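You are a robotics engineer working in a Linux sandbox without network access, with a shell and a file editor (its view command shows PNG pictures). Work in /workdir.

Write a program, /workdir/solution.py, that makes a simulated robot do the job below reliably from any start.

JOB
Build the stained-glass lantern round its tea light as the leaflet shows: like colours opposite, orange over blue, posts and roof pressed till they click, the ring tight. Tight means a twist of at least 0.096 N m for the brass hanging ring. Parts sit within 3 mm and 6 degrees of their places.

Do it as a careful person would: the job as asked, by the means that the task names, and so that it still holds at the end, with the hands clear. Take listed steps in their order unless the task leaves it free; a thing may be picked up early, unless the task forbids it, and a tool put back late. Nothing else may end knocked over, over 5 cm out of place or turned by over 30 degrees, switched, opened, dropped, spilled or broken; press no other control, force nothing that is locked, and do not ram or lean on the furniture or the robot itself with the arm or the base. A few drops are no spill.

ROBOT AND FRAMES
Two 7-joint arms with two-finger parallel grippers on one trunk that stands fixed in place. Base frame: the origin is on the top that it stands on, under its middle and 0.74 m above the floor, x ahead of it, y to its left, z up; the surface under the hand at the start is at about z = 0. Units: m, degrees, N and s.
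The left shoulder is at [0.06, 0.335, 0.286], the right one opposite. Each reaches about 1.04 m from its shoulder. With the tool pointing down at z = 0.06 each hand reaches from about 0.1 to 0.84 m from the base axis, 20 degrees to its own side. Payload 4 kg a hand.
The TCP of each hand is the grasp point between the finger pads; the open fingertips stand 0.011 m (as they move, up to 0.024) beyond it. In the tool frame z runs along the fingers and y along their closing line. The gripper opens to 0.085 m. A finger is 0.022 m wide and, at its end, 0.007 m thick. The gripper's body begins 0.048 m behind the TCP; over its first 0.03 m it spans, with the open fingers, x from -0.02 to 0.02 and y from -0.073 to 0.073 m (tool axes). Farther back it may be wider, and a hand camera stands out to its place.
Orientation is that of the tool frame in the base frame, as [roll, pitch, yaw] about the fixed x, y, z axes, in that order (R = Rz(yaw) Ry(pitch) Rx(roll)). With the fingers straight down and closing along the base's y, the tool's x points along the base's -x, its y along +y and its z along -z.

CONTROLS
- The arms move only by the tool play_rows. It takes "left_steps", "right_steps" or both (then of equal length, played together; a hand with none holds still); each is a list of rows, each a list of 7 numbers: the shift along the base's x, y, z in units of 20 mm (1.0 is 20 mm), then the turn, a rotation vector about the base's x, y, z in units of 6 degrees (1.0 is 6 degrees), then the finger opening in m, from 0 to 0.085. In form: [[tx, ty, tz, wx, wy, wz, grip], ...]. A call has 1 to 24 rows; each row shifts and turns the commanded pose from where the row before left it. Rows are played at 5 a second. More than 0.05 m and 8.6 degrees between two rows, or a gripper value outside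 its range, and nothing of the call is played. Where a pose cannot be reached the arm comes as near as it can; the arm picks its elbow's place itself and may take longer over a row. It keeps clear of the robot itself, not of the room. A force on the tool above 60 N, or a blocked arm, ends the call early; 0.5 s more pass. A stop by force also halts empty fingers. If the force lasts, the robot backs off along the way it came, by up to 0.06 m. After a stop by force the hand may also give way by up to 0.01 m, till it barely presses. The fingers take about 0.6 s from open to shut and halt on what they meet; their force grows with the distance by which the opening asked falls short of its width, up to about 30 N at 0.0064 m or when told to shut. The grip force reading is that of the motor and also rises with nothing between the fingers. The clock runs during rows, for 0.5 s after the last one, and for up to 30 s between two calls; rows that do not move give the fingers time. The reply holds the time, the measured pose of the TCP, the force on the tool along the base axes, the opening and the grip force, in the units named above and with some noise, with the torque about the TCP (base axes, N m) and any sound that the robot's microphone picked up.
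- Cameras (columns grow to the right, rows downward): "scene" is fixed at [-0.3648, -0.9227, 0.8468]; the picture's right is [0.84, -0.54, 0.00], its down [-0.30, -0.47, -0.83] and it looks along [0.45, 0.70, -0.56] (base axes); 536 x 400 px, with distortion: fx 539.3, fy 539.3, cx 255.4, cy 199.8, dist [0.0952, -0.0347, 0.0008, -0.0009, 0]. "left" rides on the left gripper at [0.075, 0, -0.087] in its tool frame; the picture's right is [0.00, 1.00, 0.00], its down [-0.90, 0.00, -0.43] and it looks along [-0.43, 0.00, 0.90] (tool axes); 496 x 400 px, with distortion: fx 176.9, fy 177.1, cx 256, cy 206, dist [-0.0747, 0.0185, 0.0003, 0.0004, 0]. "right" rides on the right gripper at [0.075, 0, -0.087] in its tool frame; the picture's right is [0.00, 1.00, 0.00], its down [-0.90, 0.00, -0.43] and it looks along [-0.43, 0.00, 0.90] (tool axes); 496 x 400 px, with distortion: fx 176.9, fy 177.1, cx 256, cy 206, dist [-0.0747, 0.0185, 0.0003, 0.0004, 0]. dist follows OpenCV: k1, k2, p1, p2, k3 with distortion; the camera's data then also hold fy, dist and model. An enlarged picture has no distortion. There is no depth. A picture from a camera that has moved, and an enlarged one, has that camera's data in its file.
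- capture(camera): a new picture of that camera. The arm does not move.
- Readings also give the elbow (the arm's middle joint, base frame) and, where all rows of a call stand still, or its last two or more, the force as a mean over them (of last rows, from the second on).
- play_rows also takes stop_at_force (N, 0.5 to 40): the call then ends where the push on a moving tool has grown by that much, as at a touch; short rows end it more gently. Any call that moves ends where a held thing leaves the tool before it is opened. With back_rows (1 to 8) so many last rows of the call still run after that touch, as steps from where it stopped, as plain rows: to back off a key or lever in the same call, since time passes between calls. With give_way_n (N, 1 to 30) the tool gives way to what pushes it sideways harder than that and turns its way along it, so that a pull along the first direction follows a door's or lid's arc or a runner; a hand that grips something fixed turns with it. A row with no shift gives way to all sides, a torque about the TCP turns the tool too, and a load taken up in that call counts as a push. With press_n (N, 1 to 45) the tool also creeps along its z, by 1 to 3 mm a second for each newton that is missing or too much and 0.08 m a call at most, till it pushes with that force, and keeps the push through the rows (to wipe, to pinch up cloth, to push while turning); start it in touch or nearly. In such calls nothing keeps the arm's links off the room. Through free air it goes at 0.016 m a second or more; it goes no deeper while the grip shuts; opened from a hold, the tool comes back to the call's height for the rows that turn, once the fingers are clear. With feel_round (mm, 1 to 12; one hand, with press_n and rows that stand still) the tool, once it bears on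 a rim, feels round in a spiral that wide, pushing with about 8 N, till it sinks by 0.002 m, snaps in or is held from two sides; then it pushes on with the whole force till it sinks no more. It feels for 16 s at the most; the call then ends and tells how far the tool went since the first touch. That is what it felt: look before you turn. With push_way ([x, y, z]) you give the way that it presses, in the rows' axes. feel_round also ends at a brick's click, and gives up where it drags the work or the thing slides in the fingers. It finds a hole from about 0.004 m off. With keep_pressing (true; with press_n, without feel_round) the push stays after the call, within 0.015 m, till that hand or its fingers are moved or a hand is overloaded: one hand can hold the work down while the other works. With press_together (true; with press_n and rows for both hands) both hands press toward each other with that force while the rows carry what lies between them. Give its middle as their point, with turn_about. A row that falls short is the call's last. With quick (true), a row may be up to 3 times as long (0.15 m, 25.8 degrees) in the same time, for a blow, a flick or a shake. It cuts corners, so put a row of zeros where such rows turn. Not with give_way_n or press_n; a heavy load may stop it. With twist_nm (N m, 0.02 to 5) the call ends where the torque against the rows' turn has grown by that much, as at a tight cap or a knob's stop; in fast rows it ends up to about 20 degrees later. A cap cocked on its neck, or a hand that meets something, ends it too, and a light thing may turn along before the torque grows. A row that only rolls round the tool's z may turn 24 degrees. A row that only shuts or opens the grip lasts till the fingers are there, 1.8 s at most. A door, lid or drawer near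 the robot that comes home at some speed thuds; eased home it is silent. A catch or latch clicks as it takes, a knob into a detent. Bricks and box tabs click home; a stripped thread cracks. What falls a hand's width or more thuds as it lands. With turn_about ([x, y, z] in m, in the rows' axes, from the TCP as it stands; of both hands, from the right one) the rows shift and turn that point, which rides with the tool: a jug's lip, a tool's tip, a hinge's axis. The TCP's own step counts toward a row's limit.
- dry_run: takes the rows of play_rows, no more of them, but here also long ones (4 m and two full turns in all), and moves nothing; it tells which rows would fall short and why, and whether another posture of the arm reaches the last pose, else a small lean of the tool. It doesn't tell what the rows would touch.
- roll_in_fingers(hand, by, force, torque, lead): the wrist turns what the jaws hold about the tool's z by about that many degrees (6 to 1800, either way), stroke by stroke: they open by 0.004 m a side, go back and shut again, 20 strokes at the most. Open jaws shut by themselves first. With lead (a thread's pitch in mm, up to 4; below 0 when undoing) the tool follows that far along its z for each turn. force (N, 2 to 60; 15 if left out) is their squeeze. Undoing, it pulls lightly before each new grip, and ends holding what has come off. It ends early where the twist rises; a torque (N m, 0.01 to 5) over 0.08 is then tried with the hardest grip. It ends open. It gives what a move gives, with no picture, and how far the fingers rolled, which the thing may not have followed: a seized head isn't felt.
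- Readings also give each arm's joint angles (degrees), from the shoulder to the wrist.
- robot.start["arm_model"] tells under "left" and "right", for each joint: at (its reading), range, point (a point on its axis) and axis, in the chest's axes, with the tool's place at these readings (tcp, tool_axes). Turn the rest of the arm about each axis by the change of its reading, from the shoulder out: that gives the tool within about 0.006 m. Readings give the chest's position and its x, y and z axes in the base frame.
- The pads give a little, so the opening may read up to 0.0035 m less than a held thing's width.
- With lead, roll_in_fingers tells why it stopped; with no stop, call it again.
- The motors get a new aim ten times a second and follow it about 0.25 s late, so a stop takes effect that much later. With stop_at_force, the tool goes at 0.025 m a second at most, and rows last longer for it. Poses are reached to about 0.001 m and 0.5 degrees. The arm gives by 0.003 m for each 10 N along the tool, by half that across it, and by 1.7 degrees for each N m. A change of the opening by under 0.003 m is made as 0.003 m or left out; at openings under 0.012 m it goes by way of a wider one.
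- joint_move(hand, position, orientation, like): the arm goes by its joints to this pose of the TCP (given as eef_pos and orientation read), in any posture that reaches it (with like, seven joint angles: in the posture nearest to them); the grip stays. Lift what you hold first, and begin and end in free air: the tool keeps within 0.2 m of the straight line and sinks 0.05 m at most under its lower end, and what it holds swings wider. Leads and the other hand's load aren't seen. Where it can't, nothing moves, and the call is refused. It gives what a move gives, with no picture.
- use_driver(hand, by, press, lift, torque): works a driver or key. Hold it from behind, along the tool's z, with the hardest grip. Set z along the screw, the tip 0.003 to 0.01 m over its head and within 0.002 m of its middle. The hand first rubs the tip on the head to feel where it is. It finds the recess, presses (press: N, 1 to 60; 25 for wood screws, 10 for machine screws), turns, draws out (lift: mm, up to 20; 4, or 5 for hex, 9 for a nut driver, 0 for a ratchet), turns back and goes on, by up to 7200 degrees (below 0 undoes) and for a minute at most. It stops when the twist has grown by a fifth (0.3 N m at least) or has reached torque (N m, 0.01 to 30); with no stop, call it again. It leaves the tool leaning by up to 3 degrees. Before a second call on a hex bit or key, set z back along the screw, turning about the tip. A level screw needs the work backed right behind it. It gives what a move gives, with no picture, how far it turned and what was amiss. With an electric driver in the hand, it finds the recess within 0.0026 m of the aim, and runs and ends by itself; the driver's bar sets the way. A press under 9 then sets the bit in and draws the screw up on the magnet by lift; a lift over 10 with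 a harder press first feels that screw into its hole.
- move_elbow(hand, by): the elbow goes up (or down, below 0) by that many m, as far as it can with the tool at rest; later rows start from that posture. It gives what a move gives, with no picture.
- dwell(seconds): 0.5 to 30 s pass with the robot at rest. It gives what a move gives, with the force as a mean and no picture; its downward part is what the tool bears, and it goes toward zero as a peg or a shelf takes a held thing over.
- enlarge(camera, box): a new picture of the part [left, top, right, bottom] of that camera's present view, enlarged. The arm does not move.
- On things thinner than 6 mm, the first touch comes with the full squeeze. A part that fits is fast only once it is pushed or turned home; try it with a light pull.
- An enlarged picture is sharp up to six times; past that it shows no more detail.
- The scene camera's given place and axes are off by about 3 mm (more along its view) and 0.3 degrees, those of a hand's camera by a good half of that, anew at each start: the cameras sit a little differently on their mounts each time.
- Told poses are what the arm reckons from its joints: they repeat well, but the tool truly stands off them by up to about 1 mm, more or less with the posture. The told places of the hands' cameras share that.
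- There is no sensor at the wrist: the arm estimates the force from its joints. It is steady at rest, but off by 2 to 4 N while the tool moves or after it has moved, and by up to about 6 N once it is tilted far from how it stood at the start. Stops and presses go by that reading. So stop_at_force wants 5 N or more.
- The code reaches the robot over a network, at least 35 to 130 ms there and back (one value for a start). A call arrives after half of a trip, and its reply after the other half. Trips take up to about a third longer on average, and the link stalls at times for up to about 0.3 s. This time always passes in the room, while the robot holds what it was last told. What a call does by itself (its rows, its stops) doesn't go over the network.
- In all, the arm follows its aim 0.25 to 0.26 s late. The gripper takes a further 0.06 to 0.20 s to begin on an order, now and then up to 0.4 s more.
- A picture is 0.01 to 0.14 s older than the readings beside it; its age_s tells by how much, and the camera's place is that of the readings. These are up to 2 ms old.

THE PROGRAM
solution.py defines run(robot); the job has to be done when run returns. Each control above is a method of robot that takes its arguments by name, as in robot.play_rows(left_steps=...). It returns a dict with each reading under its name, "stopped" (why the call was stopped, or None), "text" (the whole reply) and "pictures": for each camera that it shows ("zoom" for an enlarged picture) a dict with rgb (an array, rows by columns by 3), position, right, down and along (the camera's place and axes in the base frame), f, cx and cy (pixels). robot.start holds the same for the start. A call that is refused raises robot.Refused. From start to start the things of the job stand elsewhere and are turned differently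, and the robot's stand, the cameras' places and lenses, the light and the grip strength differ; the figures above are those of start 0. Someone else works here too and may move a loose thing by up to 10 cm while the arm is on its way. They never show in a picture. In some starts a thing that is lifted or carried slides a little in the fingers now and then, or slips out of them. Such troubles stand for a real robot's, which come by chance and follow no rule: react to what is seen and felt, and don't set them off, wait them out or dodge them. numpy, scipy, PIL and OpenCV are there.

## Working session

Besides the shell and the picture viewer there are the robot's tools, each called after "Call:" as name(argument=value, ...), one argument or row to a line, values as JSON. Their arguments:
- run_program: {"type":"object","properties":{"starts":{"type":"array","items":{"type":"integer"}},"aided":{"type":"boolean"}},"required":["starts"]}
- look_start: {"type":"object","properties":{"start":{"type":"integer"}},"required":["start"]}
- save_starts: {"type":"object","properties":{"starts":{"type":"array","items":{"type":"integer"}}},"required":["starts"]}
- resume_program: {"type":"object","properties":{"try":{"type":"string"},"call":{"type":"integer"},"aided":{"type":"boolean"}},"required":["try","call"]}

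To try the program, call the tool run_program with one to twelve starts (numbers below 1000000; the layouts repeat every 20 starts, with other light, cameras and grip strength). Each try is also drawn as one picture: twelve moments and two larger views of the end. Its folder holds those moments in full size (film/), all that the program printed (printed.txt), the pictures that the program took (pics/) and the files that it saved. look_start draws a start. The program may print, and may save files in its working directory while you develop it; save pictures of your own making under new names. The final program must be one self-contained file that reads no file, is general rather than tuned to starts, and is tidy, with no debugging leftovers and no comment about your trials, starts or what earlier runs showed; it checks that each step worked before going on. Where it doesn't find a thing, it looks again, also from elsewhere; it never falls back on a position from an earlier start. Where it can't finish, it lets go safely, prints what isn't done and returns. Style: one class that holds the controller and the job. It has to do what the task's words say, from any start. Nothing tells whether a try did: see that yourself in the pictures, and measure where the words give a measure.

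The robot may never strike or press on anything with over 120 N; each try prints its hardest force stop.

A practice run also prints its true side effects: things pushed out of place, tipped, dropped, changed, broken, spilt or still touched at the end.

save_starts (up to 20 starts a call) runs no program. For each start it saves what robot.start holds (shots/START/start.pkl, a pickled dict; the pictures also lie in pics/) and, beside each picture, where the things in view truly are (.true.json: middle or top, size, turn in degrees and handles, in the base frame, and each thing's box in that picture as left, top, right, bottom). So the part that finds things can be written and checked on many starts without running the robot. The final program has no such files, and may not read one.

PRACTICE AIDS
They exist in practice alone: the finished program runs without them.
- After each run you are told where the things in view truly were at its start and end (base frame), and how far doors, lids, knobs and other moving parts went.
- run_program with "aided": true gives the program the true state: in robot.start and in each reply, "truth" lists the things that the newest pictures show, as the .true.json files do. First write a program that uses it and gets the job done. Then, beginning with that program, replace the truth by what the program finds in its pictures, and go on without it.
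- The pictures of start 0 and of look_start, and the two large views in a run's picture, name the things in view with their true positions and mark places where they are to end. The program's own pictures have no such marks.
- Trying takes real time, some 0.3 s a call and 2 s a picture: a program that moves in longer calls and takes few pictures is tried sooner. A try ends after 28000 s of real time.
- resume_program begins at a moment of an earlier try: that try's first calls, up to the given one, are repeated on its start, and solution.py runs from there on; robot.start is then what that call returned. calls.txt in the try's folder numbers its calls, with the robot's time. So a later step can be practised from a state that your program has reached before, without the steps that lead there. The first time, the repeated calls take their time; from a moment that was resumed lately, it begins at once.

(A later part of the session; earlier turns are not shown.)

Call:
run_program(
  starts=[13,9,10,0,2,3,18,5,6,4],
)

```text
start 13: the program ran to its end; ended at 2 s after 2 calls; force stops 0; side effects: none; picture: runs/035_start13/film.png
truly, at the start (base frame, m): white tea light middle [0.32, 0.2, 0.023], turned -90.0 degrees; tall blue pane middle [0.213, 0.065, 0.045], turned 0.0 degrees; grey glazing bar middle [0.213, 0.245, 0.028], turned 0.0 degrees; short orange pane middle [0.213, -0.165, 0.035], turned 0.0 degrees; tall blue pane middle [0.213, 0.11, 0.045], turned 0.0 degrees; grey glazing bar middle [0.213, 0.285, 0.028], turned 0.0 degrees; short orange pane middle [0.213, -0.21, 0.035], turned 0.0 degrees; tall green pane middle [0.213, 0.155, 0.045], turned 0.0 degrees; grey glazing bar middle [0.213, 0.325, 0.028], turned 0.0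 degrees; short red pane middle [0.213, -0.255, 0.035], turned 0.0 degrees; tall green pane middle [0.213, 0.2, 0.045], turned 0.0 degrees; grey glazing bar middle [0.213, 0.365, 0.028], turned 0.0 degrees; short red pane middle [0.213, -0.3, 0.035], turned 0.0 degrees; grooved lantern post middle [0.273, -0.365, 0.073], turned -90.0 degrees; grooved lantern post middle [0.273, -0.425, 0.073], turned -90.0 degrees; grooved lantern post middle [0.217, -0.365, 0.073], turned -90.0 degrees
truly, at the end (base frame, m): white tea light middle [0.32, 0.2, 0.023], turned -90.0 degrees; tall blue pane middle [0.213, 0.065, 0.045], turned 0.0 degrees; grey glazing bar middle [0.213, 0.245, 0.028], turned 0.0 degrees; short orange pane middle [0.213, -0.165, 0.035], turned 0.0 degrees; tall blue pane middle [0.213, 0.11, 0.045], turned 0.0 degrees; grey glazing bar middle [0.213, 0.285, 0.028], turned 0.0 degrees; short orange pane middle [0.213, -0.21, 0.035], turned 0.0 degrees; tall green pane middle [0.213, 0.155, 0.045], turned 0.0 degrees; grey glazing bar middle [0.213, 0.325, 0.028], turned 0.0 degrees; short red pane middle [0.213, -0.255, 0.035], turned 0.0 degrees; tall green pane middle [0.213, 0.2, 0.045], turned 0.0 degrees; grey glazing bar middle [0.213, 0.365, 0.028], turned 0.0 degrees; short red pane middle [0.213, -0.3, 0.035], turned 0.0 degrees; grooved lantern post middle [0.273, -0.365, 0.073], turned -90.0 degrees; grooved lantern post middle [0.273, -0.425, 0.073], turned -90.0 degrees; grooved lantern post middle [0.217, -0.365, 0.073], turned -90.0 degrees
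solution.py", line 1446, in run
    d.build()
    ~~~~~~~^^
  File "solution.py", line 1309, in build
    self.survey(*viewpoint)
    ~~~~~~~~~~~^^^^^^^^^^^^
  File "solution.py", line 1414, in g
    r = f(self, *a, **k)
  File "solution.py", line 754, in survey
    self.surveys.append(self.picture(np.tile([lens['cx'], lens['cy']], 2)
                        ~~~~~~~~~~~~^^^^^^^^^^^^^^^^^^^^^^^^^^^^^^^^^^^^^
                                     + lens['f'] * np.array([-0.85, -0.82, 0.85, 0.54])))
                                     ^^^^^^^^^^^^^^^^^^^^^^^^^^^^^^^^^^^^^^^^^^^^^^^^^^^
  File "solution.py", line 1398, in picture
    'hold': self.hold if self.part else None, 'part': STEPS[min(self.done, 18)][0].name, 'truth': self.reading.get('truth'), 'lantern': self.lantern}
                                                      ~~~~~^^^^^^^^^^^^^^^^^^^^
IndexError: list index out of range

t 2.0 calls 2 pictures 1 clicks 0

start 9: the program ran to its end; ended at 2 s after 2 calls; force stops 0; side effects: none; picture: runs/035_start9/film.png
truly, at the start (base frame, m): white tea light middle [0.32, 0.2, 0.023], turned -90.0 degrees; tall blue pane middle [0.213, 0.065, 0.045], turned 0.0 degrees; grey glazing bar middle [0.213, 0.245, 0.028], turned 0.0 degrees; short orange pane middle [0.213, -0.165, 0.035], turned 0.0 degrees; tall blue pane middle [0.213, 0.11, 0.045], turned 0.0 degrees; grey glazing bar middle [0.213, 0.285, 0.028], turned 0.0 degrees; short orange pane middle [0.213, -0.21, 0.035], turned 0.0 degrees; tall green pane middle [0.213, 0.155, 0.045], turned 0.0 degrees; grey glazing bar middle [0.213, 0.325, 0.028], turned 0.0 degrees; short red pane middle [0.213, -0.255, 0.035], turned 0.0 degrees; tall green pane middle [0.213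, 0.2, 0.045], turned 0.0 degrees; grey glazing bar middle [0.213, 0.365, 0.028], turned 0.0 degrees; short red pane middle [0.213, -0.3, 0.035], turned 0.0 degrees; grooved lantern post middle [0.273, -0.365, 0.073], turned -90.0 degrees; grooved lantern post middle [0.273, -0.425, 0.073], turned -90.0 degrees; grooved lantern post middle [0.217, -0.365, 0.073], turned -90.0 degrees
truly, at the end (base frame, m): white tea light middle [0.32, 0.2, 0.023], turned -90.0 degrees; tall blue pane middle [0.213, 0.065, 0.045], turned 0.0 degrees; grey glazing bar middle [0.213, 0.245, 0.028], turned 0.0 degrees; short orange pane middle [0.213, -0.165, 0.035], turned 0.0 degrees; tall blue pane middle [0.213, 0.11, 0.045], turned 0.0 degrees; grey glazing bar middle [0.213, 0.285, 0.028], turned 0.0 degrees; short orange pane middle [0.213, -0.21, 0.035], turned 0.0 degrees; tall green pane middle [0.213, 0.155, 0.045], turned 0.0 degrees; grey glazing bar middle [0.213, 0.325, 0.028], turned 0.0 degrees; short red pane middle [0.213, -0.255, 0.035], turned 0.0 degrees; tall green pane middle [0.213, 0.2, 0.045], turned 0.0 degrees; grey glazing bar middle [0.213, 0.365, 0.028], turned 0.0 degrees; short red pane middle [0.213, -0.3, 0.035], turned 0.0 degrees; grooved lantern post middle [0.273, -0.365, 0.073], turned -90.0 degrees; grooved lantern post middle [0.273, -0.425, 0.073], turned -90.0 degrees; grooved lantern post middle [0.217, -0.365, 0.073], turned -90.0 degrees
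solution.py", line 1446, in run
    d.build()
    ~~~~~~~^^
  File "solution.py", line 1309, in build
    self.survey(*viewpoint)
    ~~~~~~~~~~~^^^^^^^^^^^^
  File "solution.py", line 1414, in g
    r = f(self, *a, **k)
  File "solution.py", line 754, in survey
    self.surveys.append(self.picture(np.tile([lens['cx'], lens['cy']], 2)
                        ~~~~~~~~~~~~^^^^^^^^^^^^^^^^^^^^^^^^^^^^^^^^^^^^^
                                     + lens['f'] * np.array([-0.85, -0.82, 0.85, 0.54])))
                                     ^^^^^^^^^^^^^^^^^^^^^^^^^^^^^^^^^^^^^^^^^^^^^^^^^^^
  File "solution.py", line 1398, in picture
    'hold': self.hold if self.part else None, 'part': STEPS[min(self.done, 18)][0].name, 'truth': self.reading.get('truth'), 'lantern': self.lantern}
                                                      ~~~~~^^^^^^^^^^^^^^^^^^^^
IndexError: list index out of range

t 2.0 calls 2 pictures 1 clicks 0

start 10: the program ran to its end; ended at 2 s after 2 calls; force stops 0; side effects: none; picture: runs/035_start10/film.png
truly, at the start (base frame, m): white tea light middle [0.32, 0.2, 0.023], turned -90.0 degrees; tall blue pane middle [0.213, 0.065, 0.045], turned 0.0 degrees; grey glazing bar middle [0.213, 0.245, 0.028], turned 0.0 degrees; short orange pane middle [0.213, -0.165, 0.035], turned 0.0 degrees; tall blue pane middle [0.213, 0.11, 0.045], turned 0.0 degrees; grey glazing bar middle [0.213, 0.285, 0.028], turned 0.0 degrees; short orange pane middle [0.213, -0.21, 0.035], turned 0.0 degrees; tall green pane middle [0.213, 0.155, 0.045], turned 0.0 degrees; grey glazing bar middle [0.213, 0.325, 0.028], turned 0.0 degrees; short red pane middle [0.213, -0.255, 0.035], turned 0.0 degrees; tall green pane middle [0.213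, 0.2, 0.045], turned 0.0 degrees; grey glazing bar middle [0.213, 0.365, 0.028], turned 0.0 degrees; short red pane middle [0.213, -0.3, 0.035], turned 0.0 degrees; grooved lantern post middle [0.273, -0.365, 0.073], turned -90.0 degrees; grooved lantern post middle [0.273, -0.425, 0.073], turned -90.0 degrees; grooved lantern post middle [0.217, -0.365, 0.073], turned -90.0 degrees
truly, at the end (base frame, m): white tea light middle [0.32, 0.2, 0.023], turned -90.0 degrees; tall blue pane middle [0.213, 0.065, 0.045], turned 0.0 degrees; grey glazing bar middle [0.213, 0.245, 0.028], turned 0.0 degrees; short orange pane middle [0.213, -0.165, 0.035], turned 0.0 degrees; tall blue pane middle [0.213, 0.11, 0.045], turned 0.0 degrees; grey glazing bar middle [0.213, 0.285, 0.028], turned 0.0 degrees; short orange pane middle [0.213, -0.21, 0.035], turned 0.0 degrees; tall green pane middle [0.213, 0.155, 0.045], turned 0.0 degrees; grey glazing bar middle [0.213, 0.325, 0.028], turned 0.0 degrees; short red pane middle [0.213, -0.255, 0.035], turned 0.0 degrees; tall green pane middle [0.213, 0.2, 0.045], turned 0.0 degrees; grey glazing bar middle [0.213, 0.365, 0.028], turned 0.0 degrees; short red pane middle [0.213, -0.3, 0.035], turned 0.0 degrees; grooved lantern post middle [0.273, -0.365, 0.073], turned -90.0 degrees; grooved lantern post middle [0.273, -0.425, 0.073], turned -90.0 degrees; grooved lantern post middle [0.217, -0.365, 0.073], turned -90.0 degrees
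solution.py", line 1446, in run
    d.build()
    ~~~~~~~^^
  File "solution.py", line 1309, in build
    self.survey(*viewpoint)
    ~~~~~~~~~~~^^^^^^^^^^^^
  File "solution.py", line 1414, in g
    r = f(self, *a, **k)
  File "solution.py", line 754, in survey
    self.surveys.append(self.picture(np.tile([lens['cx'], lens['cy']], 2)
                        ~~~~~~~~~~~~^^^^^^^^^^^^^^^^^^^^^^^^^^^^^^^^^^^^^
                                     + lens['f'] * np.array([-0.85, -0.82, 0.85, 0.54])))
                                     ^^^^^^^^^^^^^^^^^^^^^^^^^^^^^^^^^^^^^^^^^^^^^^^^^^^
  File "solution.py", line 1398, in picture
    'hold': self.hold if self.part else None, 'part': STEPS[min(self.done, 18)][0].name, 'truth': self.reading.get('truth'), 'lantern': self.lantern}
                                                      ~~~~~^^^^^^^^^^^^^^^^^^^^
IndexError: list index out of range

t 2.0 calls 2 pictures 1 clicks 0

start 0: the program ran to its end; ended at 2 s after 2 calls; force stops 0; side effects: none; picture: runs/035_start0/film.png
truly, at the start (base frame, m): white tea light middle [0.32, 0.2, 0.023], turned -90.0 degrees; tall blue pane middle [0.213, 0.065, 0.045], turned 0.0 degrees; grey glazing bar middle [0.213, 0.245, 0.028], turned 0.0 degrees; short orange pane middle [0.213, -0.165, 0.035], turned 0.0 degrees; tall blue pane middle [0.213, 0.11, 0.045], turned 0.0 degrees; grey glazing bar middle [0.213, 0.285, 0.028], turned 0.0 degrees; short orange pane middle [0.213, -0.21, 0.035], turned 0.0 degrees; tall green pane middle [0.213, 0.155, 0.045], turned 0.0 degrees; grey glazing bar middle [0.213, 0.325, 0.028], turned 0.0 degrees; short red pane middle [0.213, -0.255, 0.035], turned 0.0 degrees; tall green pane middle [0.213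, 0.2, 0.045], turned 0.0 degrees; grey glazing bar middle [0.213, 0.365, 0.028], turned 0.0 degrees; short red pane middle [0.213, -0.3, 0.035], turned 0.0 degrees; grooved lantern post middle [0.273, -0.365, 0.073], turned -90.0 degrees; grooved lantern post middle [0.273, -0.425, 0.073], turned -90.0 degrees; grooved lantern post middle [0.217, -0.365, 0.073], turned -90.0 degrees
truly, at the end (base frame, m): white tea light middle [0.32, 0.2, 0.023], turned -90.0 degrees; tall blue pane middle [0.213, 0.065, 0.045], turned 0.0 degrees; grey glazing bar middle [0.213, 0.245, 0.028], turned 0.0 degrees; short orange pane middle [0.213, -0.165, 0.035], turned 0.0 degrees; tall blue pane middle [0.213, 0.11, 0.045], turned 0.0 degrees; grey glazing bar middle [0.213, 0.285, 0.028], turned 0.0 degrees; short orange pane middle [0.213, -0.21, 0.035], turned 0.0 degrees; tall green pane middle [0.213, 0.155, 0.045], turned 0.0 degrees; grey glazing bar middle [0.213, 0.325, 0.028], turned 0.0 degrees; short red pane middle [0.213, -0.255, 0.035], turned 0.0 degrees; tall green pane middle [0.213, 0.2, 0.045], turned 0.0 degrees; grey glazing bar middle [0.213, 0.365, 0.028], turned 0.0 degrees; short red pane middle [0.213, -0.3, 0.035], turned 0.0 degrees; grooved lantern post middle [0.273, -0.365, 0.073], turned -90.0 degrees; grooved lantern post middle [0.273, -0.425, 0.073], turned -90.0 degrees; grooved lantern post middle [0.217, -0.365, 0.073], turned -90.0 degrees
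solution.py", line 1446, in run
    d.build()
    ~~~~~~~^^
  File "solution.py", line 1309, in build
    self.survey(*viewpoint)
    ~~~~~~~~~~~^^^^^^^^^^^^
  File "solution.py", line 1414, in g
    r = f(self, *a, **k)
  File "solution.py", line 754, in survey
    self.surveys.append(self.picture(np.tile([lens['cx'], lens['cy']], 2)
                        ~~~~~~~~~~~~^^^^^^^^^^^^^^^^^^^^^^^^^^^^^^^^^^^^^
                                     + lens['f'] * np.array([-0.85, -0.82, 0.85, 0.54])))
                                     ^^^^^^^^^^^^^^^^^^^^^^^^^^^^^^^^^^^^^^^^^^^^^^^^^^^
  File "solution.py", line 1398, in picture
    'hold': self.hold if self.part else None, 'part': STEPS[min(self.done, 18)][0].name, 'truth': self.reading.get('truth'), 'lantern': self.lantern}
                                                      ~~~~~^^^^^^^^^^^^^^^^^^^^
IndexError: list index out of range

t 2.4 calls 2 pictures 1 clicks 0

start 2: the program ran to its end; ended at 2 s after 2 calls; force stops 0; side effects: none; picture: runs/035_start2/film.png
truly, at the start (base frame, m): white tea light middle [0.32, 0.2, 0.023], turned -90.0 degrees; tall blue pane middle [0.213, 0.065, 0.045], turned 0.0 degrees; grey glazing bar middle [0.213, 0.245, 0.028], turned 0.0 degrees; short orange pane middle [0.213, -0.165, 0.035], turned 0.0 degrees; tall blue pane middle [0.213, 0.11, 0.045], turned 0.0 degrees; grey glazing bar middle [0.213, 0.285, 0.028], turned 0.0 degrees; short orange pane middle [0.213, -0.21, 0.035], turned 0.0 degrees; tall green pane middle [0.213, 0.155, 0.045], turned 0.0 degrees; grey glazing bar middle [0.213, 0.325, 0.028], turned 0.0 degrees; short red pane middle [0.213, -0.255, 0.035], turned 0.0 degrees; tall green pane middle [0.213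, 0.2, 0.045], turned 0.0 degrees; grey glazing bar middle [0.213, 0.365, 0.028], turned 0.0 degrees; short red pane middle [0.213, -0.3, 0.035], turned 0.0 degrees; grooved lantern post middle [0.273, -0.365, 0.073], turned -90.0 degrees; grooved lantern post middle [0.273, -0.425, 0.073], turned -90.0 degrees; grooved lantern post middle [0.217, -0.365, 0.073], turned -90.0 degrees
truly, at the end (base frame, m): white tea light middle [0.32, 0.2, 0.023], turned -90.0 degrees; tall blue pane middle [0.213, 0.065, 0.045], turned 0.0 degrees; grey glazing bar middle [0.213, 0.245, 0.028], turned 0.0 degrees; short orange pane middle [0.213, -0.165, 0.035], turned 0.0 degrees; tall blue pane middle [0.213, 0.11, 0.045], turned 0.0 degrees; grey glazing bar middle [0.213, 0.285, 0.028], turned 0.0 degrees; short orange pane middle [0.213, -0.21, 0.035], turned 0.0 degrees; tall green pane middle [0.213, 0.155, 0.045], turned 0.0 degrees; grey glazing bar middle [0.213, 0.325, 0.028], turned 0.0 degrees; short red pane middle [0.213, -0.255, 0.035], turned 0.0 degrees; tall green pane middle [0.213, 0.2, 0.045], turned 0.0 degrees; grey glazing bar middle [0.213, 0.365, 0.028], turned 0.0 degrees; short red pane middle [0.213, -0.3, 0.035], turned 0.0 degrees; grooved lantern post middle [0.273, -0.365, 0.073], turned -90.0 degrees; grooved lantern post middle [0.273, -0.425, 0.073], turned -90.0 degrees; grooved lantern post middle [0.217, -0.365, 0.073], turned -90.0 degrees
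solution.py", line 1446, in run
    d.build()
    ~~~~~~~^^
  File "solution.py", line 1309, in build
    self.survey(*viewpoint)
    ~~~~~~~~~~~^^^^^^^^^^^^
  File "solution.py", line 1414, in g
    r = f(self, *a, **k)
  File "solution.py", line 754, in survey
    self.surveys.append(self.picture(np.tile([lens['cx'], lens['cy']], 2)
                        ~~~~~~~~~~~~^^^^^^^^^^^^^^^^^^^^^^^^^^^^^^^^^^^^^
                                     + lens['f'] * np.array([-0.85, -0.82, 0.85, 0.54])))
                                     ^^^^^^^^^^^^^^^^^^^^^^^^^^^^^^^^^^^^^^^^^^^^^^^^^^^
  File "solution.py", line 1398, in picture
    'hold': self.hold if self.part else None, 'part': STEPS[min(self.done, 18)][0].name, 'truth': self.reading.get('truth'), 'lantern': self.lantern}
                                                      ~~~~~^^^^^^^^^^^^^^^^^^^^
IndexError: list index out of range

t 2.0 calls 2 pictures 1 clicks 0

start 3: the program ran to its end; ended at 2 s after 2 calls; force stops 0; side effects: none; picture: runs/035_start3/film.png
truly, at the start (base frame, m): white tea light middle [0.32, 0.2, 0.023], turned -90.0 degrees; tall blue pane middle [0.213, 0.065, 0.045], turned 0.0 degrees; grey glazing bar middle [0.213, 0.245, 0.028], turned 0.0 degrees; short orange pane middle [0.213, -0.165, 0.035], turned 0.0 degrees; tall blue pane middle [0.213, 0.11, 0.045], turned 0.0 degrees; grey glazing bar middle [0.213, 0.285, 0.028], turned 0.0 degrees; short orange pane middle [0.213, -0.21, 0.035], turned 0.0 degrees; tall green pane middle [0.213, 0.155, 0.045], turned 0.0 degrees; grey glazing bar middle [0.213, 0.325, 0.028], turned 0.0 degrees; short red pane middle [0.213, -0.255, 0.035], turned 0.0 degrees; tall green pane middle [0.213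, 0.2, 0.045], turned 0.0 degrees; grey glazing bar middle [0.213, 0.365, 0.028], turned 0.0 degrees; short red pane middle [0.213, -0.3, 0.035], turned 0.0 degrees; grooved lantern post middle [0.273, -0.365, 0.073], turned -90.0 degrees; grooved lantern post middle [0.273, -0.425, 0.073], turned -90.0 degrees; grooved lantern post middle [0.217, -0.365, 0.073], turned -90.0 degrees
truly, at the end (base frame, m): white tea light middle [0.32, 0.2, 0.023], turned -90.0 degrees; tall blue pane middle [0.213, 0.065, 0.045], turned 0.0 degrees; grey glazing bar middle [0.213, 0.245, 0.028], turned 0.0 degrees; short orange pane middle [0.213, -0.165, 0.035], turned 0.0 degrees; tall blue pane middle [0.213, 0.11, 0.045], turned 0.0 degrees; grey glazing bar middle [0.213, 0.285, 0.028], turned 0.0 degrees; short orange pane middle [0.213, -0.21, 0.035], turned 0.0 degrees; tall green pane middle [0.213, 0.155, 0.045], turned 0.0 degrees; grey glazing bar middle [0.213, 0.325, 0.028], turned 0.0 degrees; short red pane middle [0.213, -0.255, 0.035], turned 0.0 degrees; tall green pane middle [0.213, 0.2, 0.045], turned 0.0 degrees; grey glazing bar middle [0.213, 0.365, 0.028], turned 0.0 degrees; short red pane middle [0.213, -0.3, 0.035], turned 0.0 degrees; grooved lantern post middle [0.273, -0.365, 0.073], turned -90.0 degrees; grooved lantern post middle [0.273, -0.425, 0.073], turned -90.0 degrees; grooved lantern post middle [0.217, -0.365, 0.073], turned -90.0 degrees
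solution.py", line 1446, in run
    d.build()
    ~~~~~~~^^
  File "solution.py", line 1309, in build
    self.survey(*viewpoint)
    ~~~~~~~~~~~^^^^^^^^^^^^
  File "solution.py", line 1414, in g
    r = f(self, *a, **k)
  File "solution.py", line 754, in survey
    self.surveys.append(self.picture(np.tile([lens['cx'], lens['cy']], 2)
                        ~~~~~~~~~~~~^^^^^^^^^^^^^^^^^^^^^^^^^^^^^^^^^^^^^
                                     + lens['f'] * np.array([-0.85, -0.82, 0.85, 0.54])))
                                     ^^^^^^^^^^^^^^^^^^^^^^^^^^^^^^^^^^^^^^^^^^^^^^^^^^^
  File "solution.py", line 1398, in picture
    'hold': self.hold if self.part else None, 'part': STEPS[min(self.done, 18)][0].name, 'truth': self.reading.get('truth'), 'lantern': self.lantern}
                                                      ~~~~~^^^^^^^^^^^^^^^^^^^^
IndexError: list index out of range

t 2.0 calls 2 pictures 1 clicks 0

start 18: the program ran to its end; ended at 2 s after 2 calls; force stops 0; side effects: none; picture: runs/035_start18/film.png
truly, at the start (base frame, m): white tea light middle [0.32, 0.2, 0.023], turned -90.0 degrees; tall blue pane middle [0.213, 0.065, 0.045], turned 0.0 degrees; grey glazing bar middle [0.213, 0.245, 0.028], turned 0.0 degrees; short orange pane middle [0.213, -0.165, 0.035], turned 0.0 degrees; tall blue pane middle [0.213, 0.11, 0.045], turned 0.0 degrees; grey glazing bar middle [0.213, 0.285, 0.028], turned 0.0 degrees; short orange pane middle [0.213, -0.21, 0.035], turned 0.0 degrees; tall green pane middle [0.213, 0.155, 0.045], turned 0.0 degrees; grey glazing bar middle [0.213, 0.325, 0.028], turned 0.0 degrees; short red pane middle [0.213, -0.255, 0.035], turned 0.0 degrees; tall green pane middle [0.213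, 0.2, 0.045], turned 0.0 degrees; grey glazing bar middle [0.213, 0.365, 0.028], turned 0.0 degrees; short red pane middle [0.213, -0.3, 0.035], turned 0.0 degrees; grooved lantern post middle [0.273, -0.365, 0.073], turned -90.0 degrees; grooved lantern post middle [0.273, -0.425, 0.073], turned -90.0 degrees; grooved lantern post middle [0.217, -0.365, 0.073], turned -90.0 degrees
truly, at the end (base frame, m): white tea light middle [0.32, 0.2, 0.023], turned -90.0 degrees; tall blue pane middle [0.213, 0.065, 0.045], turned 0.0 degrees; grey glazing bar middle [0.213, 0.245, 0.028], turned 0.0 degrees; short orange pane middle [0.213, -0.165, 0.035], turned 0.0 degrees; tall blue pane middle [0.213, 0.11, 0.045], turned 0.0 degrees; grey glazing bar middle [0.213, 0.285, 0.028], turned 0.0 degrees; short orange pane middle [0.213, -0.21, 0.035], turned 0.0 degrees; tall green pane middle [0.213, 0.155, 0.045], turned 0.0 degrees; grey glazing bar middle [0.213, 0.325, 0.028], turned 0.0 degrees; short red pane middle [0.213, -0.255, 0.035], turned 0.0 degrees; tall green pane middle [0.213, 0.2, 0.045], turned 0.0 degrees; grey glazing bar middle [0.213, 0.365, 0.028], turned 0.0 degrees; short red pane middle [0.213, -0.3, 0.035], turned 0.0 degrees; grooved lantern post middle [0.273, -0.365, 0.073], turned -90.0 degrees; grooved lantern post middle [0.273, -0.425, 0.073], turned -90.0 degrees; grooved lantern post middle [0.217, -0.365, 0.073], turned -90.0 degrees
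solution.py", line 1446, in run
    d.build()
    ~~~~~~~^^
  File "solution.py", line 1309, in build
    self.survey(*viewpoint)
    ~~~~~~~~~~~^^^^^^^^^^^^
  File "solution.py", line 1414, in g
    r = f(self, *a, **k)
  File "solution.py", line 754, in survey
    self.surveys.append(self.picture(np.tile([lens['cx'], lens['cy']], 2)
                        ~~~~~~~~~~~~^^^^^^^^^^^^^^^^^^^^^^^^^^^^^^^^^^^^^
                                     + lens['f'] * np.array([-0.85, -0.82, 0.85, 0.54])))
                                     ^^^^^^^^^^^^^^^^^^^^^^^^^^^^^^^^^^^^^^^^^^^^^^^^^^^
  File "solution.py", line 1398, in picture
    'hold': self.hold if self.part else None, 'part': STEPS[min(self.done, 18)][0].name, 'truth': self.reading.get('truth'), 'lantern': self.lantern}
                                                      ~~~~~^^^^^^^^^^^^^^^^^^^^
IndexError: list index out of range

t 1.9 calls 2 pictures 1 clicks 0

start 5: the program ran to its end; ended at 2 s after 2 calls; force stops 0; side effects: none; picture: runs/035_start5/film.png
truly, at the start (base frame, m): white tea light middle [0.32, 0.2, 0.023], turned -90.0 degrees; tall blue pane middle [0.213, 0.065, 0.045], turned 0.0 degrees; grey glazing bar middle [0.213, 0.245, 0.028], turned 0.0 degrees; short orange pane middle [0.213, -0.165, 0.035], turned 0.0 degrees; tall blue pane middle [0.213, 0.11, 0.045], turned 0.0 degrees; grey glazing bar middle [0.213, 0.285, 0.028], turned 0.0 degrees; short orange pane middle [0.213, -0.21, 0.035], turned 0.0 degrees; tall green pane middle [0.213, 0.155, 0.045], turned 0.0 degrees; grey glazing bar middle [0.213, 0.325, 0.028], turned 0.0 degrees; short red pane middle [0.213, -0.255, 0.035], turned 0.0 degrees; tall green pane middle [0.213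, 0.2, 0.045], turned 0.0 degrees; grey glazing bar middle [0.213, 0.365, 0.028], turned 0.0 degrees; short red pane middle [0.213, -0.3, 0.035], turned 0.0 degrees; grooved lantern post middle [0.273, -0.365, 0.073], turned -90.0 degrees; grooved lantern post middle [0.273, -0.425, 0.073], turned -90.0 degrees; grooved lantern post middle [0.217, -0.365, 0.073], turned -90.0 degrees
truly, at the end (base frame, m): white tea light middle [0.32, 0.2, 0.023], turned -90.0 degrees; tall blue pane middle [0.213, 0.065, 0.045], turned 0.0 degrees; grey glazing bar middle [0.213, 0.245, 0.028], turned 0.0 degrees; short orange pane middle [0.213, -0.165, 0.035], turned 0.0 degrees; tall blue pane middle [0.213, 0.11, 0.045], turned 0.0 degrees; grey glazing bar middle [0.213, 0.285, 0.028], turned 0.0 degrees; short orange pane middle [0.213, -0.21, 0.035], turned 0.0 degrees; tall green pane middle [0.213, 0.155, 0.045], turned 0.0 degrees; grey glazing bar middle [0.213, 0.325, 0.028], turned 0.0 degrees; short red pane middle [0.213, -0.255, 0.035], turned 0.0 degrees; tall green pane middle [0.213, 0.2, 0.045], turned 0.0 degrees; grey glazing bar middle [0.213, 0.365, 0.028], turned 0.0 degrees; short red pane middle [0.213, -0.3, 0.035], turned 0.0 degrees; grooved lantern post middle [0.273, -0.365, 0.073], turned -90.0 degrees; grooved lantern post middle [0.273, -0.425, 0.073], turned -90.0 degrees; grooved lantern post middle [0.217, -0.365, 0.073], turned -90.0 degrees
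solution.py", line 1446, in run
    d.build()
    ~~~~~~~^^
  File "solution.py", line 1309, in build
    self.survey(*viewpoint)
    ~~~~~~~~~~~^^^^^^^^^^^^
  File "solution.py", line 1414, in g
    r = f(self, *a, **k)
  File "solution.py", line 754, in survey
    self.surveys.append(self.picture(np.tile([lens['cx'], lens['cy']], 2)
                        ~~~~~~~~~~~~^^^^^^^^^^^^^^^^^^^^^^^^^^^^^^^^^^^^^
                                     + lens['f'] * np.array([-0.85, -0.82, 0.85, 0.54])))
                                     ^^^^^^^^^^^^^^^^^^^^^^^^^^^^^^^^^^^^^^^^^^^^^^^^^^^
  File "solution.py", line 1398, in picture
    'hold': self.hold if self.part else None, 'part': STEPS[min(self.done, 18)][0].name, 'truth': self.reading.get('truth'), 'lantern': self.lantern}
                                                      ~~~~~^^^^^^^^^^^^^^^^^^^^
IndexError: list index out of range

t 2.0 calls 2 pictures 1 clicks 0

start 6: the program ran to its end; ended at 3 s after 2 calls; force stops 0; side effects: none; picture: runs/035_start6/film.png
truly, at the start (base frame, m): white tea light middle [0.32, 0.2, 0.023], turned -90.0 degrees; tall blue pane middle [0.213, 0.065, 0.045], turned 0.0 degrees; grey glazing bar middle [0.213, 0.245, 0.028], turned 0.0 degrees; short orange pane middle [0.213, -0.165, 0.035], turned 0.0 degrees; tall blue pane middle [0.213, 0.11, 0.045], turned 0.0 degrees; grey glazing bar middle [0.213, 0.285, 0.028], turned 0.0 degrees; short orange pane middle [0.213, -0.21, 0.035], turned 0.0 degrees; tall green pane middle [0.213, 0.155, 0.045], turned 0.0 degrees; grey glazing bar middle [0.213, 0.325, 0.028], turned 0.0 degrees; short red pane middle [0.213, -0.255, 0.035], turned 0.0 degrees; tall green pane middle [0.213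, 0.2, 0.045], turned 0.0 degrees; grey glazing bar middle [0.213, 0.365, 0.028], turned 0.0 degrees; short red pane middle [0.213, -0.3, 0.035], turned 0.0 degrees; grooved lantern post middle [0.273, -0.365, 0.073], turned -90.0 degrees; grooved lantern post middle [0.273, -0.425, 0.073], turned -90.0 degrees; grooved lantern post middle [0.217, -0.365, 0.073], turned -90.0 degrees
truly, at the end (base frame, m): white tea light middle [0.32, 0.2, 0.023], turned -90.0 degrees; tall blue pane middle [0.213, 0.065, 0.045], turned 0.0 degrees; grey glazing bar middle [0.213, 0.245, 0.028], turned 0.0 degrees; short orange pane middle [0.213, -0.165, 0.035], turned 0.0 degrees; tall blue pane middle [0.213, 0.11, 0.045], turned 0.0 degrees; grey glazing bar middle [0.213, 0.285, 0.028], turned 0.0 degrees; short orange pane middle [0.213, -0.21, 0.035], turned 0.0 degrees; tall green pane middle [0.213, 0.155, 0.045], turned 0.0 degrees; grey glazing bar middle [0.213, 0.325, 0.028], turned 0.0 degrees; short red pane middle [0.213, -0.255, 0.035], turned 0.0 degrees; tall green pane middle [0.213, 0.2, 0.045], turned 0.0 degrees; grey glazing bar middle [0.213, 0.365, 0.028], turned 0.0 degrees; short red pane middle [0.213, -0.3, 0.035], turned 0.0 degrees; grooved lantern post middle [0.273, -0.365, 0.073], turned -90.0 degrees; grooved lantern post middle [0.273, -0.425, 0.073], turned -90.0 degrees; grooved lantern post middle [0.217, -0.365, 0.073], turned -90.0 degrees
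solution.py", line 1446, in run
    d.build()
    ~~~~~~~^^
  File "solution.py", line 1309, in build
    self.survey(*viewpoint)
    ~~~~~~~~~~~^^^^^^^^^^^^
  File "solution.py", line 1414, in g
    r = f(self, *a, **k)
  File "solution.py", line 754, in survey
    self.surveys.append(self.picture(np.tile([lens['cx'], lens['cy']], 2)
                        ~~~~~~~~~~~~^^^^^^^^^^^^^^^^^^^^^^^^^^^^^^^^^^^^^
                                     + lens['f'] * np.array([-0.85, -0.82, 0.85, 0.54])))
                                     ^^^^^^^^^^^^^^^^^^^^^^^^^^^^^^^^^^^^^^^^^^^^^^^^^^^
  File "solution.py", line 1398, in picture
    'hold': self.hold if self.part else None, 'part': STEPS[min(self.done, 18)][0].name, 'truth': self.reading.get('truth'), 'lantern': self.lantern}
                                                      ~~~~~^^^^^^^^^^^^^^^^^^^^
IndexError: list index out of range

t 2.4 calls 2 pictures 1 clicks 0

start 4: the program ran to its end; ended at 2 s after 2 calls; force stops 0; side effects: none; picture: runs/035_start4/film.png
truly, at the start (base frame, m): white tea light middle [0.32, 0.2, 0.023], turned -90.0 degrees; tall blue pane middle [0.213, 0.065, 0.045], turned 0.0 degrees; grey glazing bar middle [0.213, 0.245, 0.028], turned 0.0 degrees; short orange pane middle [0.213, -0.165, 0.035], turned 0.0 degrees; tall blue pane middle [0.213, 0.11, 0.045], turned 0.0 degrees; grey glazing bar middle [0.213, 0.285, 0.028], turned 0.0 degrees; short orange pane middle [0.213, -0.21, 0.035], turned 0.0 degrees; tall green pane middle [0.213, 0.155, 0.045], turned 0.0 degrees; grey glazing bar middle [0.213, 0.325, 0.028], turned 0.0 degrees; short red pane middle [0.213, -0.255, 0.035], turned 0.0 degrees; tall green pane middle [0.213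, 0.2, 0.045], turned 0.0 degrees; grey glazing bar middle [0.213, 0.365, 0.028], turned 0.0 degrees; short red pane middle [0.213, -0.3, 0.035], turned 0.0 degrees; grooved lantern post middle [0.273, -0.365, 0.073], turned -90.0 degrees; grooved lantern post middle [0.273, -0.425, 0.073], turned -90.0 degrees; grooved lantern post middle [0.217, -0.365, 0.073], turned -90.0 degrees
truly, at the end (base frame, m): white tea light middle [0.32, 0.2, 0.023], turned -90.0 degrees; tall blue pane middle [0.213, 0.065, 0.045], turned 0.0 degrees; grey glazing bar middle [0.213, 0.245, 0.028], turned 0.0 degrees; short orange pane middle [0.213, -0.165, 0.035], turned 0.0 degrees; tall blue pane middle [0.213, 0.11, 0.045], turned 0.0 degrees; grey glazing bar middle [0.213, 0.285, 0.028], turned 0.0 degrees; short orange pane middle [0.213, -0.21, 0.035], turned 0.0 degrees; tall green pane middle [0.213, 0.155, 0.045], turned 0.0 degrees; grey glazing bar middle [0.213, 0.325, 0.028], turned 0.0 degrees; short red pane middle [0.213, -0.255, 0.035], turned 0.0 degrees; tall green pane middle [0.213, 0.2, 0.045], turned 0.0 degrees; grey glazing bar middle [0.213, 0.365, 0.028], turned 0.0 degrees; short red pane middle [0.213, -0.3, 0.035], turned 0.0 degrees; grooved lantern post middle [0.273, -0.365, 0.073], turned -90.0 degrees; grooved lantern post middle [0.273, -0.425, 0.073], turned -90.0 degrees; grooved lantern post middle [0.217, -0.365, 0.073], turned -90.0 degrees
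solution.py", line 1446, in run
    d.build()
    ~~~~~~~^^
  File "solution.py", line 1309, in build
    self.survey(*viewpoint)
    ~~~~~~~~~~~^^^^^^^^^^^^
  File "solution.py", line 1414, in g
    r = f(self, *a, **k)
  File "solution.py", line 754, in survey
    self.surveys.append(self.picture(np.tile([lens['cx'], lens['cy']], 2)
                        ~~~~~~~~~~~~^^^^^^^^^^^^^^^^^^^^^^^^^^^^^^^^^^^^^
                                     + lens['f'] * np.array([-0.85, -0.82, 0.85, 0.54])))
                                     ^^^^^^^^^^^^^^^^^^^^^^^^^^^^^^^^^^^^^^^^^^^^^^^^^^^
  File "solution.py", line 1398, in picture
    'hold': self.hold if self.part else None, 'part': STEPS[min(self.done, 18)][0].name, 'truth': self.reading.get('truth'), 'lantern': self.lantern}
                                                      ~~~~~^^^^^^^^^^^^^^^^^^^^
IndexError: list index out of range

t 2.0 calls 2 pictures 1 clicks 0
```

```bash
cd /workdir; ls; ls dev; cat dev/mk.sh; cat dev/h2.py; cat dev/debug.py
```

```text
dev
pics
runs
shots
solution.py
src
start0
base.py
debug.py
dig.sh
e1.py
e10.py
e11.py
e12.py
e13.py
e14.py
e2.py
e3.py
e4.py
e5.py
e6.py
e7.py
e8.py
e9.py
est.py
est2.py
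ev.sh
geo.py
h1.py
h2.py
h3.py
l.sh
lens_0.pkl
lens_1.pkl
lens_10.pkl
lens_11.pkl
lens_12.pkl
lens_13.pkl
lens_14.pkl
lens_15.pkl
lens_16.pkl
lens_17.pkl
lens_18.pkl
lens_19.pkl
lens_2.pkl
lens_3.pkl
lens_4.pkl
lens_5.pkl
lens_6.pkl
lens_7.pkl
lens_8.pkl
lens_9.pkl
mk.sh
mot.py
o1.py
r1.py
sheet.py
sl.py
sl2.py
sl3.py
t.py
v.py
vt.py
#!/bin/bash
cd /workdir; if [ "$1" = final ]; then cp src/main.py solution.py; else cat src/main.py dev/debug.py $@ > solution.py; fi; python3 -m pyflakes solution.py 2>/dev/null | grep -v redefinition; python3 -c "import ast;ast.parse(open('/workdir/solution.py').read())"


# ======== practice: the robot first puts the tea light at an awkward place, then does step 0 from there
PLACES = [(320, 240), (322, 322), (275, 270), (274, 150), (362, 200), (281, 290), (345, 250), (285, 245), (300, 243), (272, 222), (362, 110), (280, 300)]
def run(robot):
    d = Dev(robot)
    del STEPS[1:]
    first = STEPS.pop()
    try:
        d.build()
        k = int(round(abs(robot.start['left_eef_pos'][0]) * 1e4)) % len(PLACES)
        x, y = PLACES[k]
        print('place', k, x, y)
        d.fetch(TEA_LIGHT)
        near = np.array([x, y]) - (320, 280)
        yaw = 90 if abs(near[1]) > abs(near[0]) and np.linalg.norm(near) < 70 else 0
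        if cramped(upright(x, y, 0)) or x < 290:
            yaw = 0
        spot = upright(x, y, d.board, yaw)
        d.travel(compose(raised(spot, 45), d.hold))
        d.sink(d.board, step=2, stop_at_force=7)
        _log(f'  !! PUT {d.load()[0]}')
        d.part = None
        d.set_grip(44); d.move(raised(d.aim[d.hand], 60), step=8)
        d.spots[TEA_LIGHT.name] = []
        d.mount_part(*first)
        d.withdraw()
    except Exception:
        print(_tb.format_exc()[-900:])
    print('t', d.reading['t'], 'calls', d.calls, 'pictures', d.n, 'clicks', d.clicks)


# ======== development layer
import pickle as _pickle, traceback as _tb
np.set_printoptions(precision=2, suppress=True, linewidth=200)
_fit = fit
_LAST = {}
def fit(view, edges, pose, spans):
    found, q = _fit(view, edges, pose, spans)
    if view is _LAST.get('view'):
        self = _LAST['dev']
        self.rec.update(edges=edges, guess=pose, spans=spans, found=found, q=q)
        self.rec.setdefault('fits', []).append((edges, pose, spans, found, q))
        _pickle.dump(self.rec, open(self.name + '.pkl', 'wb'))
        _log(f'  M {self.name} q={q:.2f} at {found[0]} yaw {heading(found):.1f} change {_rel(pose, found)}')
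    return found, q
_match = match
def match(views, body, seeds, chance):
    P, q = _match(views, body, seeds, chance)
    self = _LAST['dev']; ims = []
    for v in views:
        im = np.ascontiguousarray(v['rgb'][:, :, ::-1])
        for a, b in project(v, P[0] + body[0] @ P[1].T):
            cv2.line(im, tuple((a * 16).astype(int)), tuple(((a + b) * 8).astype(int)), (255, 255, 0), 1, cv2.LINE_AA, 4)
        ims.append(im[:390, :480])
    cv2.imwrite(f'match{self.n:03d}.png', np.hstack(ims))
    T = min(self.reading.get('truth') or [{'centre': [0, 0, 0]}], key=lambda t: np.linalg.norm(1000 * np.array(t['centre']) - P[0]))
    _log(f'  R match{self.n:03d} q {q:.2f} at {P[0]} tilt {np.degrees(np.arccos(P[1][2, 2])):.0f} yaw {heading(P):.0f} | truth {T.get("name")} {T["centre"]} yaw {T.get("yaw")} tilt {T.get("tilt")}')
    return P, q
def _rel(a, b):
    d = compose(inverse(a), b); return np.r_[d[0], np.degrees(Rotation.from_matrix(d[1]).as_rotvec())]
_LOG = open('log.txt', 'w')
def _log(*a): print(*a, file=_LOG, flush=True)
class Dev(LanternBuilder):
    n = 0; calls = 0; where = ()
    clicks = property(lambda self: self.snaps - self.pops)
    def call(self, control, **a):
        r = super().call(control, **a); self.calls += 1
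        h = self.hand; L = self.reading
        if control == 'enlarge': self.raw = r['pictures']['zoom']
        else:
            rows = a.get(h + '_steps', [])
            foot = ''
            if self.part: foot = f'foot {self.load()[0]} rot {np.degrees(Rotation.from_matrix(self.load()[1]).as_rotvec())}'
            _log(f'    #{self.calls} t{L["t"]} {"/".join(self.where[1:])} {h[0]} n{len(rows)} tcp {self.tool()[0]} {foot} F{L[h + "_wrist_force"]} Tz {L[h + "_torque"][2]} op {1000 * L[h + "_opening"]:.1f} J {np.round(L[h + "_joint angles"]).astype(int)} Ez {1000 * L[h + "_elbow"][2]:.0f}')
        if r.get('heard') or (r.get('stopped') and 'as much as was asked' not in r['stopped']):
            _log(f'  !! #{self.calls} t{L["t"]} step {self.done} {"/".join(self.where)} heard={r.get("heard")} clicks={self.clicks} stopped={r.get("stopped")}')
        return r
    def picture(self, box):
        v = super().picture(box); self.n += 1
        self.name = f'p{self.n:03d}_{self.done:02d}_{self.where[-1] if self.where else ""}'
        cv2.imwrite(self.name + '.png', self.raw['rgb'][:, :, ::-1])
        self.rec = {'pic': {k: x for k, x in self.raw.items() if k != 'rgb'}, 'camera': v['camera'], 'tool': self.tool(), 'hand': self.hand,
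                    'hold': self.hold if self.part else None, 'part': STEPS[min(self.done, 18)][0].name, 'truth': self.reading.get('truth'), 'lantern': self.lantern}
        self.rec['wood'] = self.wood[self.hand]; v['rgb'] = self.raw['rgb']
        _pickle.dump(self.rec, open(self.name + '.pkl', 'wb'))
        return v
    def close_up(self, *a):
        v = super().close_up(*a); _LAST['view'] = v; _LAST['dev'] = self
        return v
def _wrap(name):
    f = getattr(LanternBuilder, name)
    def g(self, *a, **k):
        self.where += (name,)
        if name == 'mount_part':
            _log(f'== step {self.done} {a[0].name} {a[1:]} call {self.calls} t {self.reading["t"]}')
            _pickle.dump({k: v for k, v in vars(self).items() if k in ('aim', 'grip', 'mount', 'hand', 'lantern', 'board', 'ceiling', 'snaps', 'pops', 'catches', 'done', 'calls', 'n', 'wood', 'lens')}, open(f'state{self.done:02d}.pkl', 'wb'))
        try:
            h0 = self.hold
            r = f(self, *a, **k)
            if name == 'check_slide' and abs(h0[0][2] - self.hold[0][2]) > 0.5: _log(f'  !! #{self.calls} step {self.done} slide {self.hold[0][2] - h0[0][2]:.1f}')
            if name == 'check_slide' and abs(heading(h0) - heading(self.hold)) % 360 > 1 and abs(heading(h0) - heading(self.hold)) < 359: _log(f'  !! #{self.calls} step {self.done} swivel {wrap(heading(self.hold) - heading(h0), 360):.1f}')
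            if r is False or (r is None and name == 'inspect'): _log(f'  !! #{self.calls} step {self.done} {name} -> {r}')
            if name in ('prod', 'loop_lead'): _log(f'  R {name} {r}')
            if name == 'clear_spot': _log(f'  R clear_spot {r}')
            if name == 'grab': _log(f'  R grab -> {r}: cost {a[0].cost:.1f} {a[0].hand} at {a[0].middle} z {a[0].axes[:, 2]} y {a[0].axes[:, 1]} x {a[0].axes[:, 0]} w {a[0].width:.0f} proper {a[0].proper}')
            if name in ('hand_over', 'retrieve', 'fetch', 'lay_down', 'renew_hold'): _log(f'  R {name} -> {r if name != "lay_down" else r[0]} #{self.calls} t {self.reading["t"]}')
            if name == 'sink': _log(f'  S sink left {r:.1f}')
            return r
        finally:
            self.where = self.where[:-1]
    setattr(Dev, name, g)
for _n in [n for n in vars(LanternBuilder) if callable(getattr(LanternBuilder, n)) and n not in
           ('__init__', 'call', 'tool', 'load', 'lost', 'wound_up', 'catch_open', 'fly', 'close_up', 'shift_camera', 'both_hands', 'rows_to', 'move', 'picture', 'measure', 'camera_at', 'carry', 'run', 'build', 'likely_spots', 'gap', 'lantern_hull', 'blobs', 'use_nearer', 'has_room', 'holding', 'fallen_spots')]:
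    _wrap(_n)
def run(robot):
    d = Dev(robot)
    try:
        d.run()
    except Exception:
        print(_tb.format_exc())
    print('t', d.reading['t'], 'calls', d.calls, 'pictures', d.n, 'clicks', d.clicks)
```

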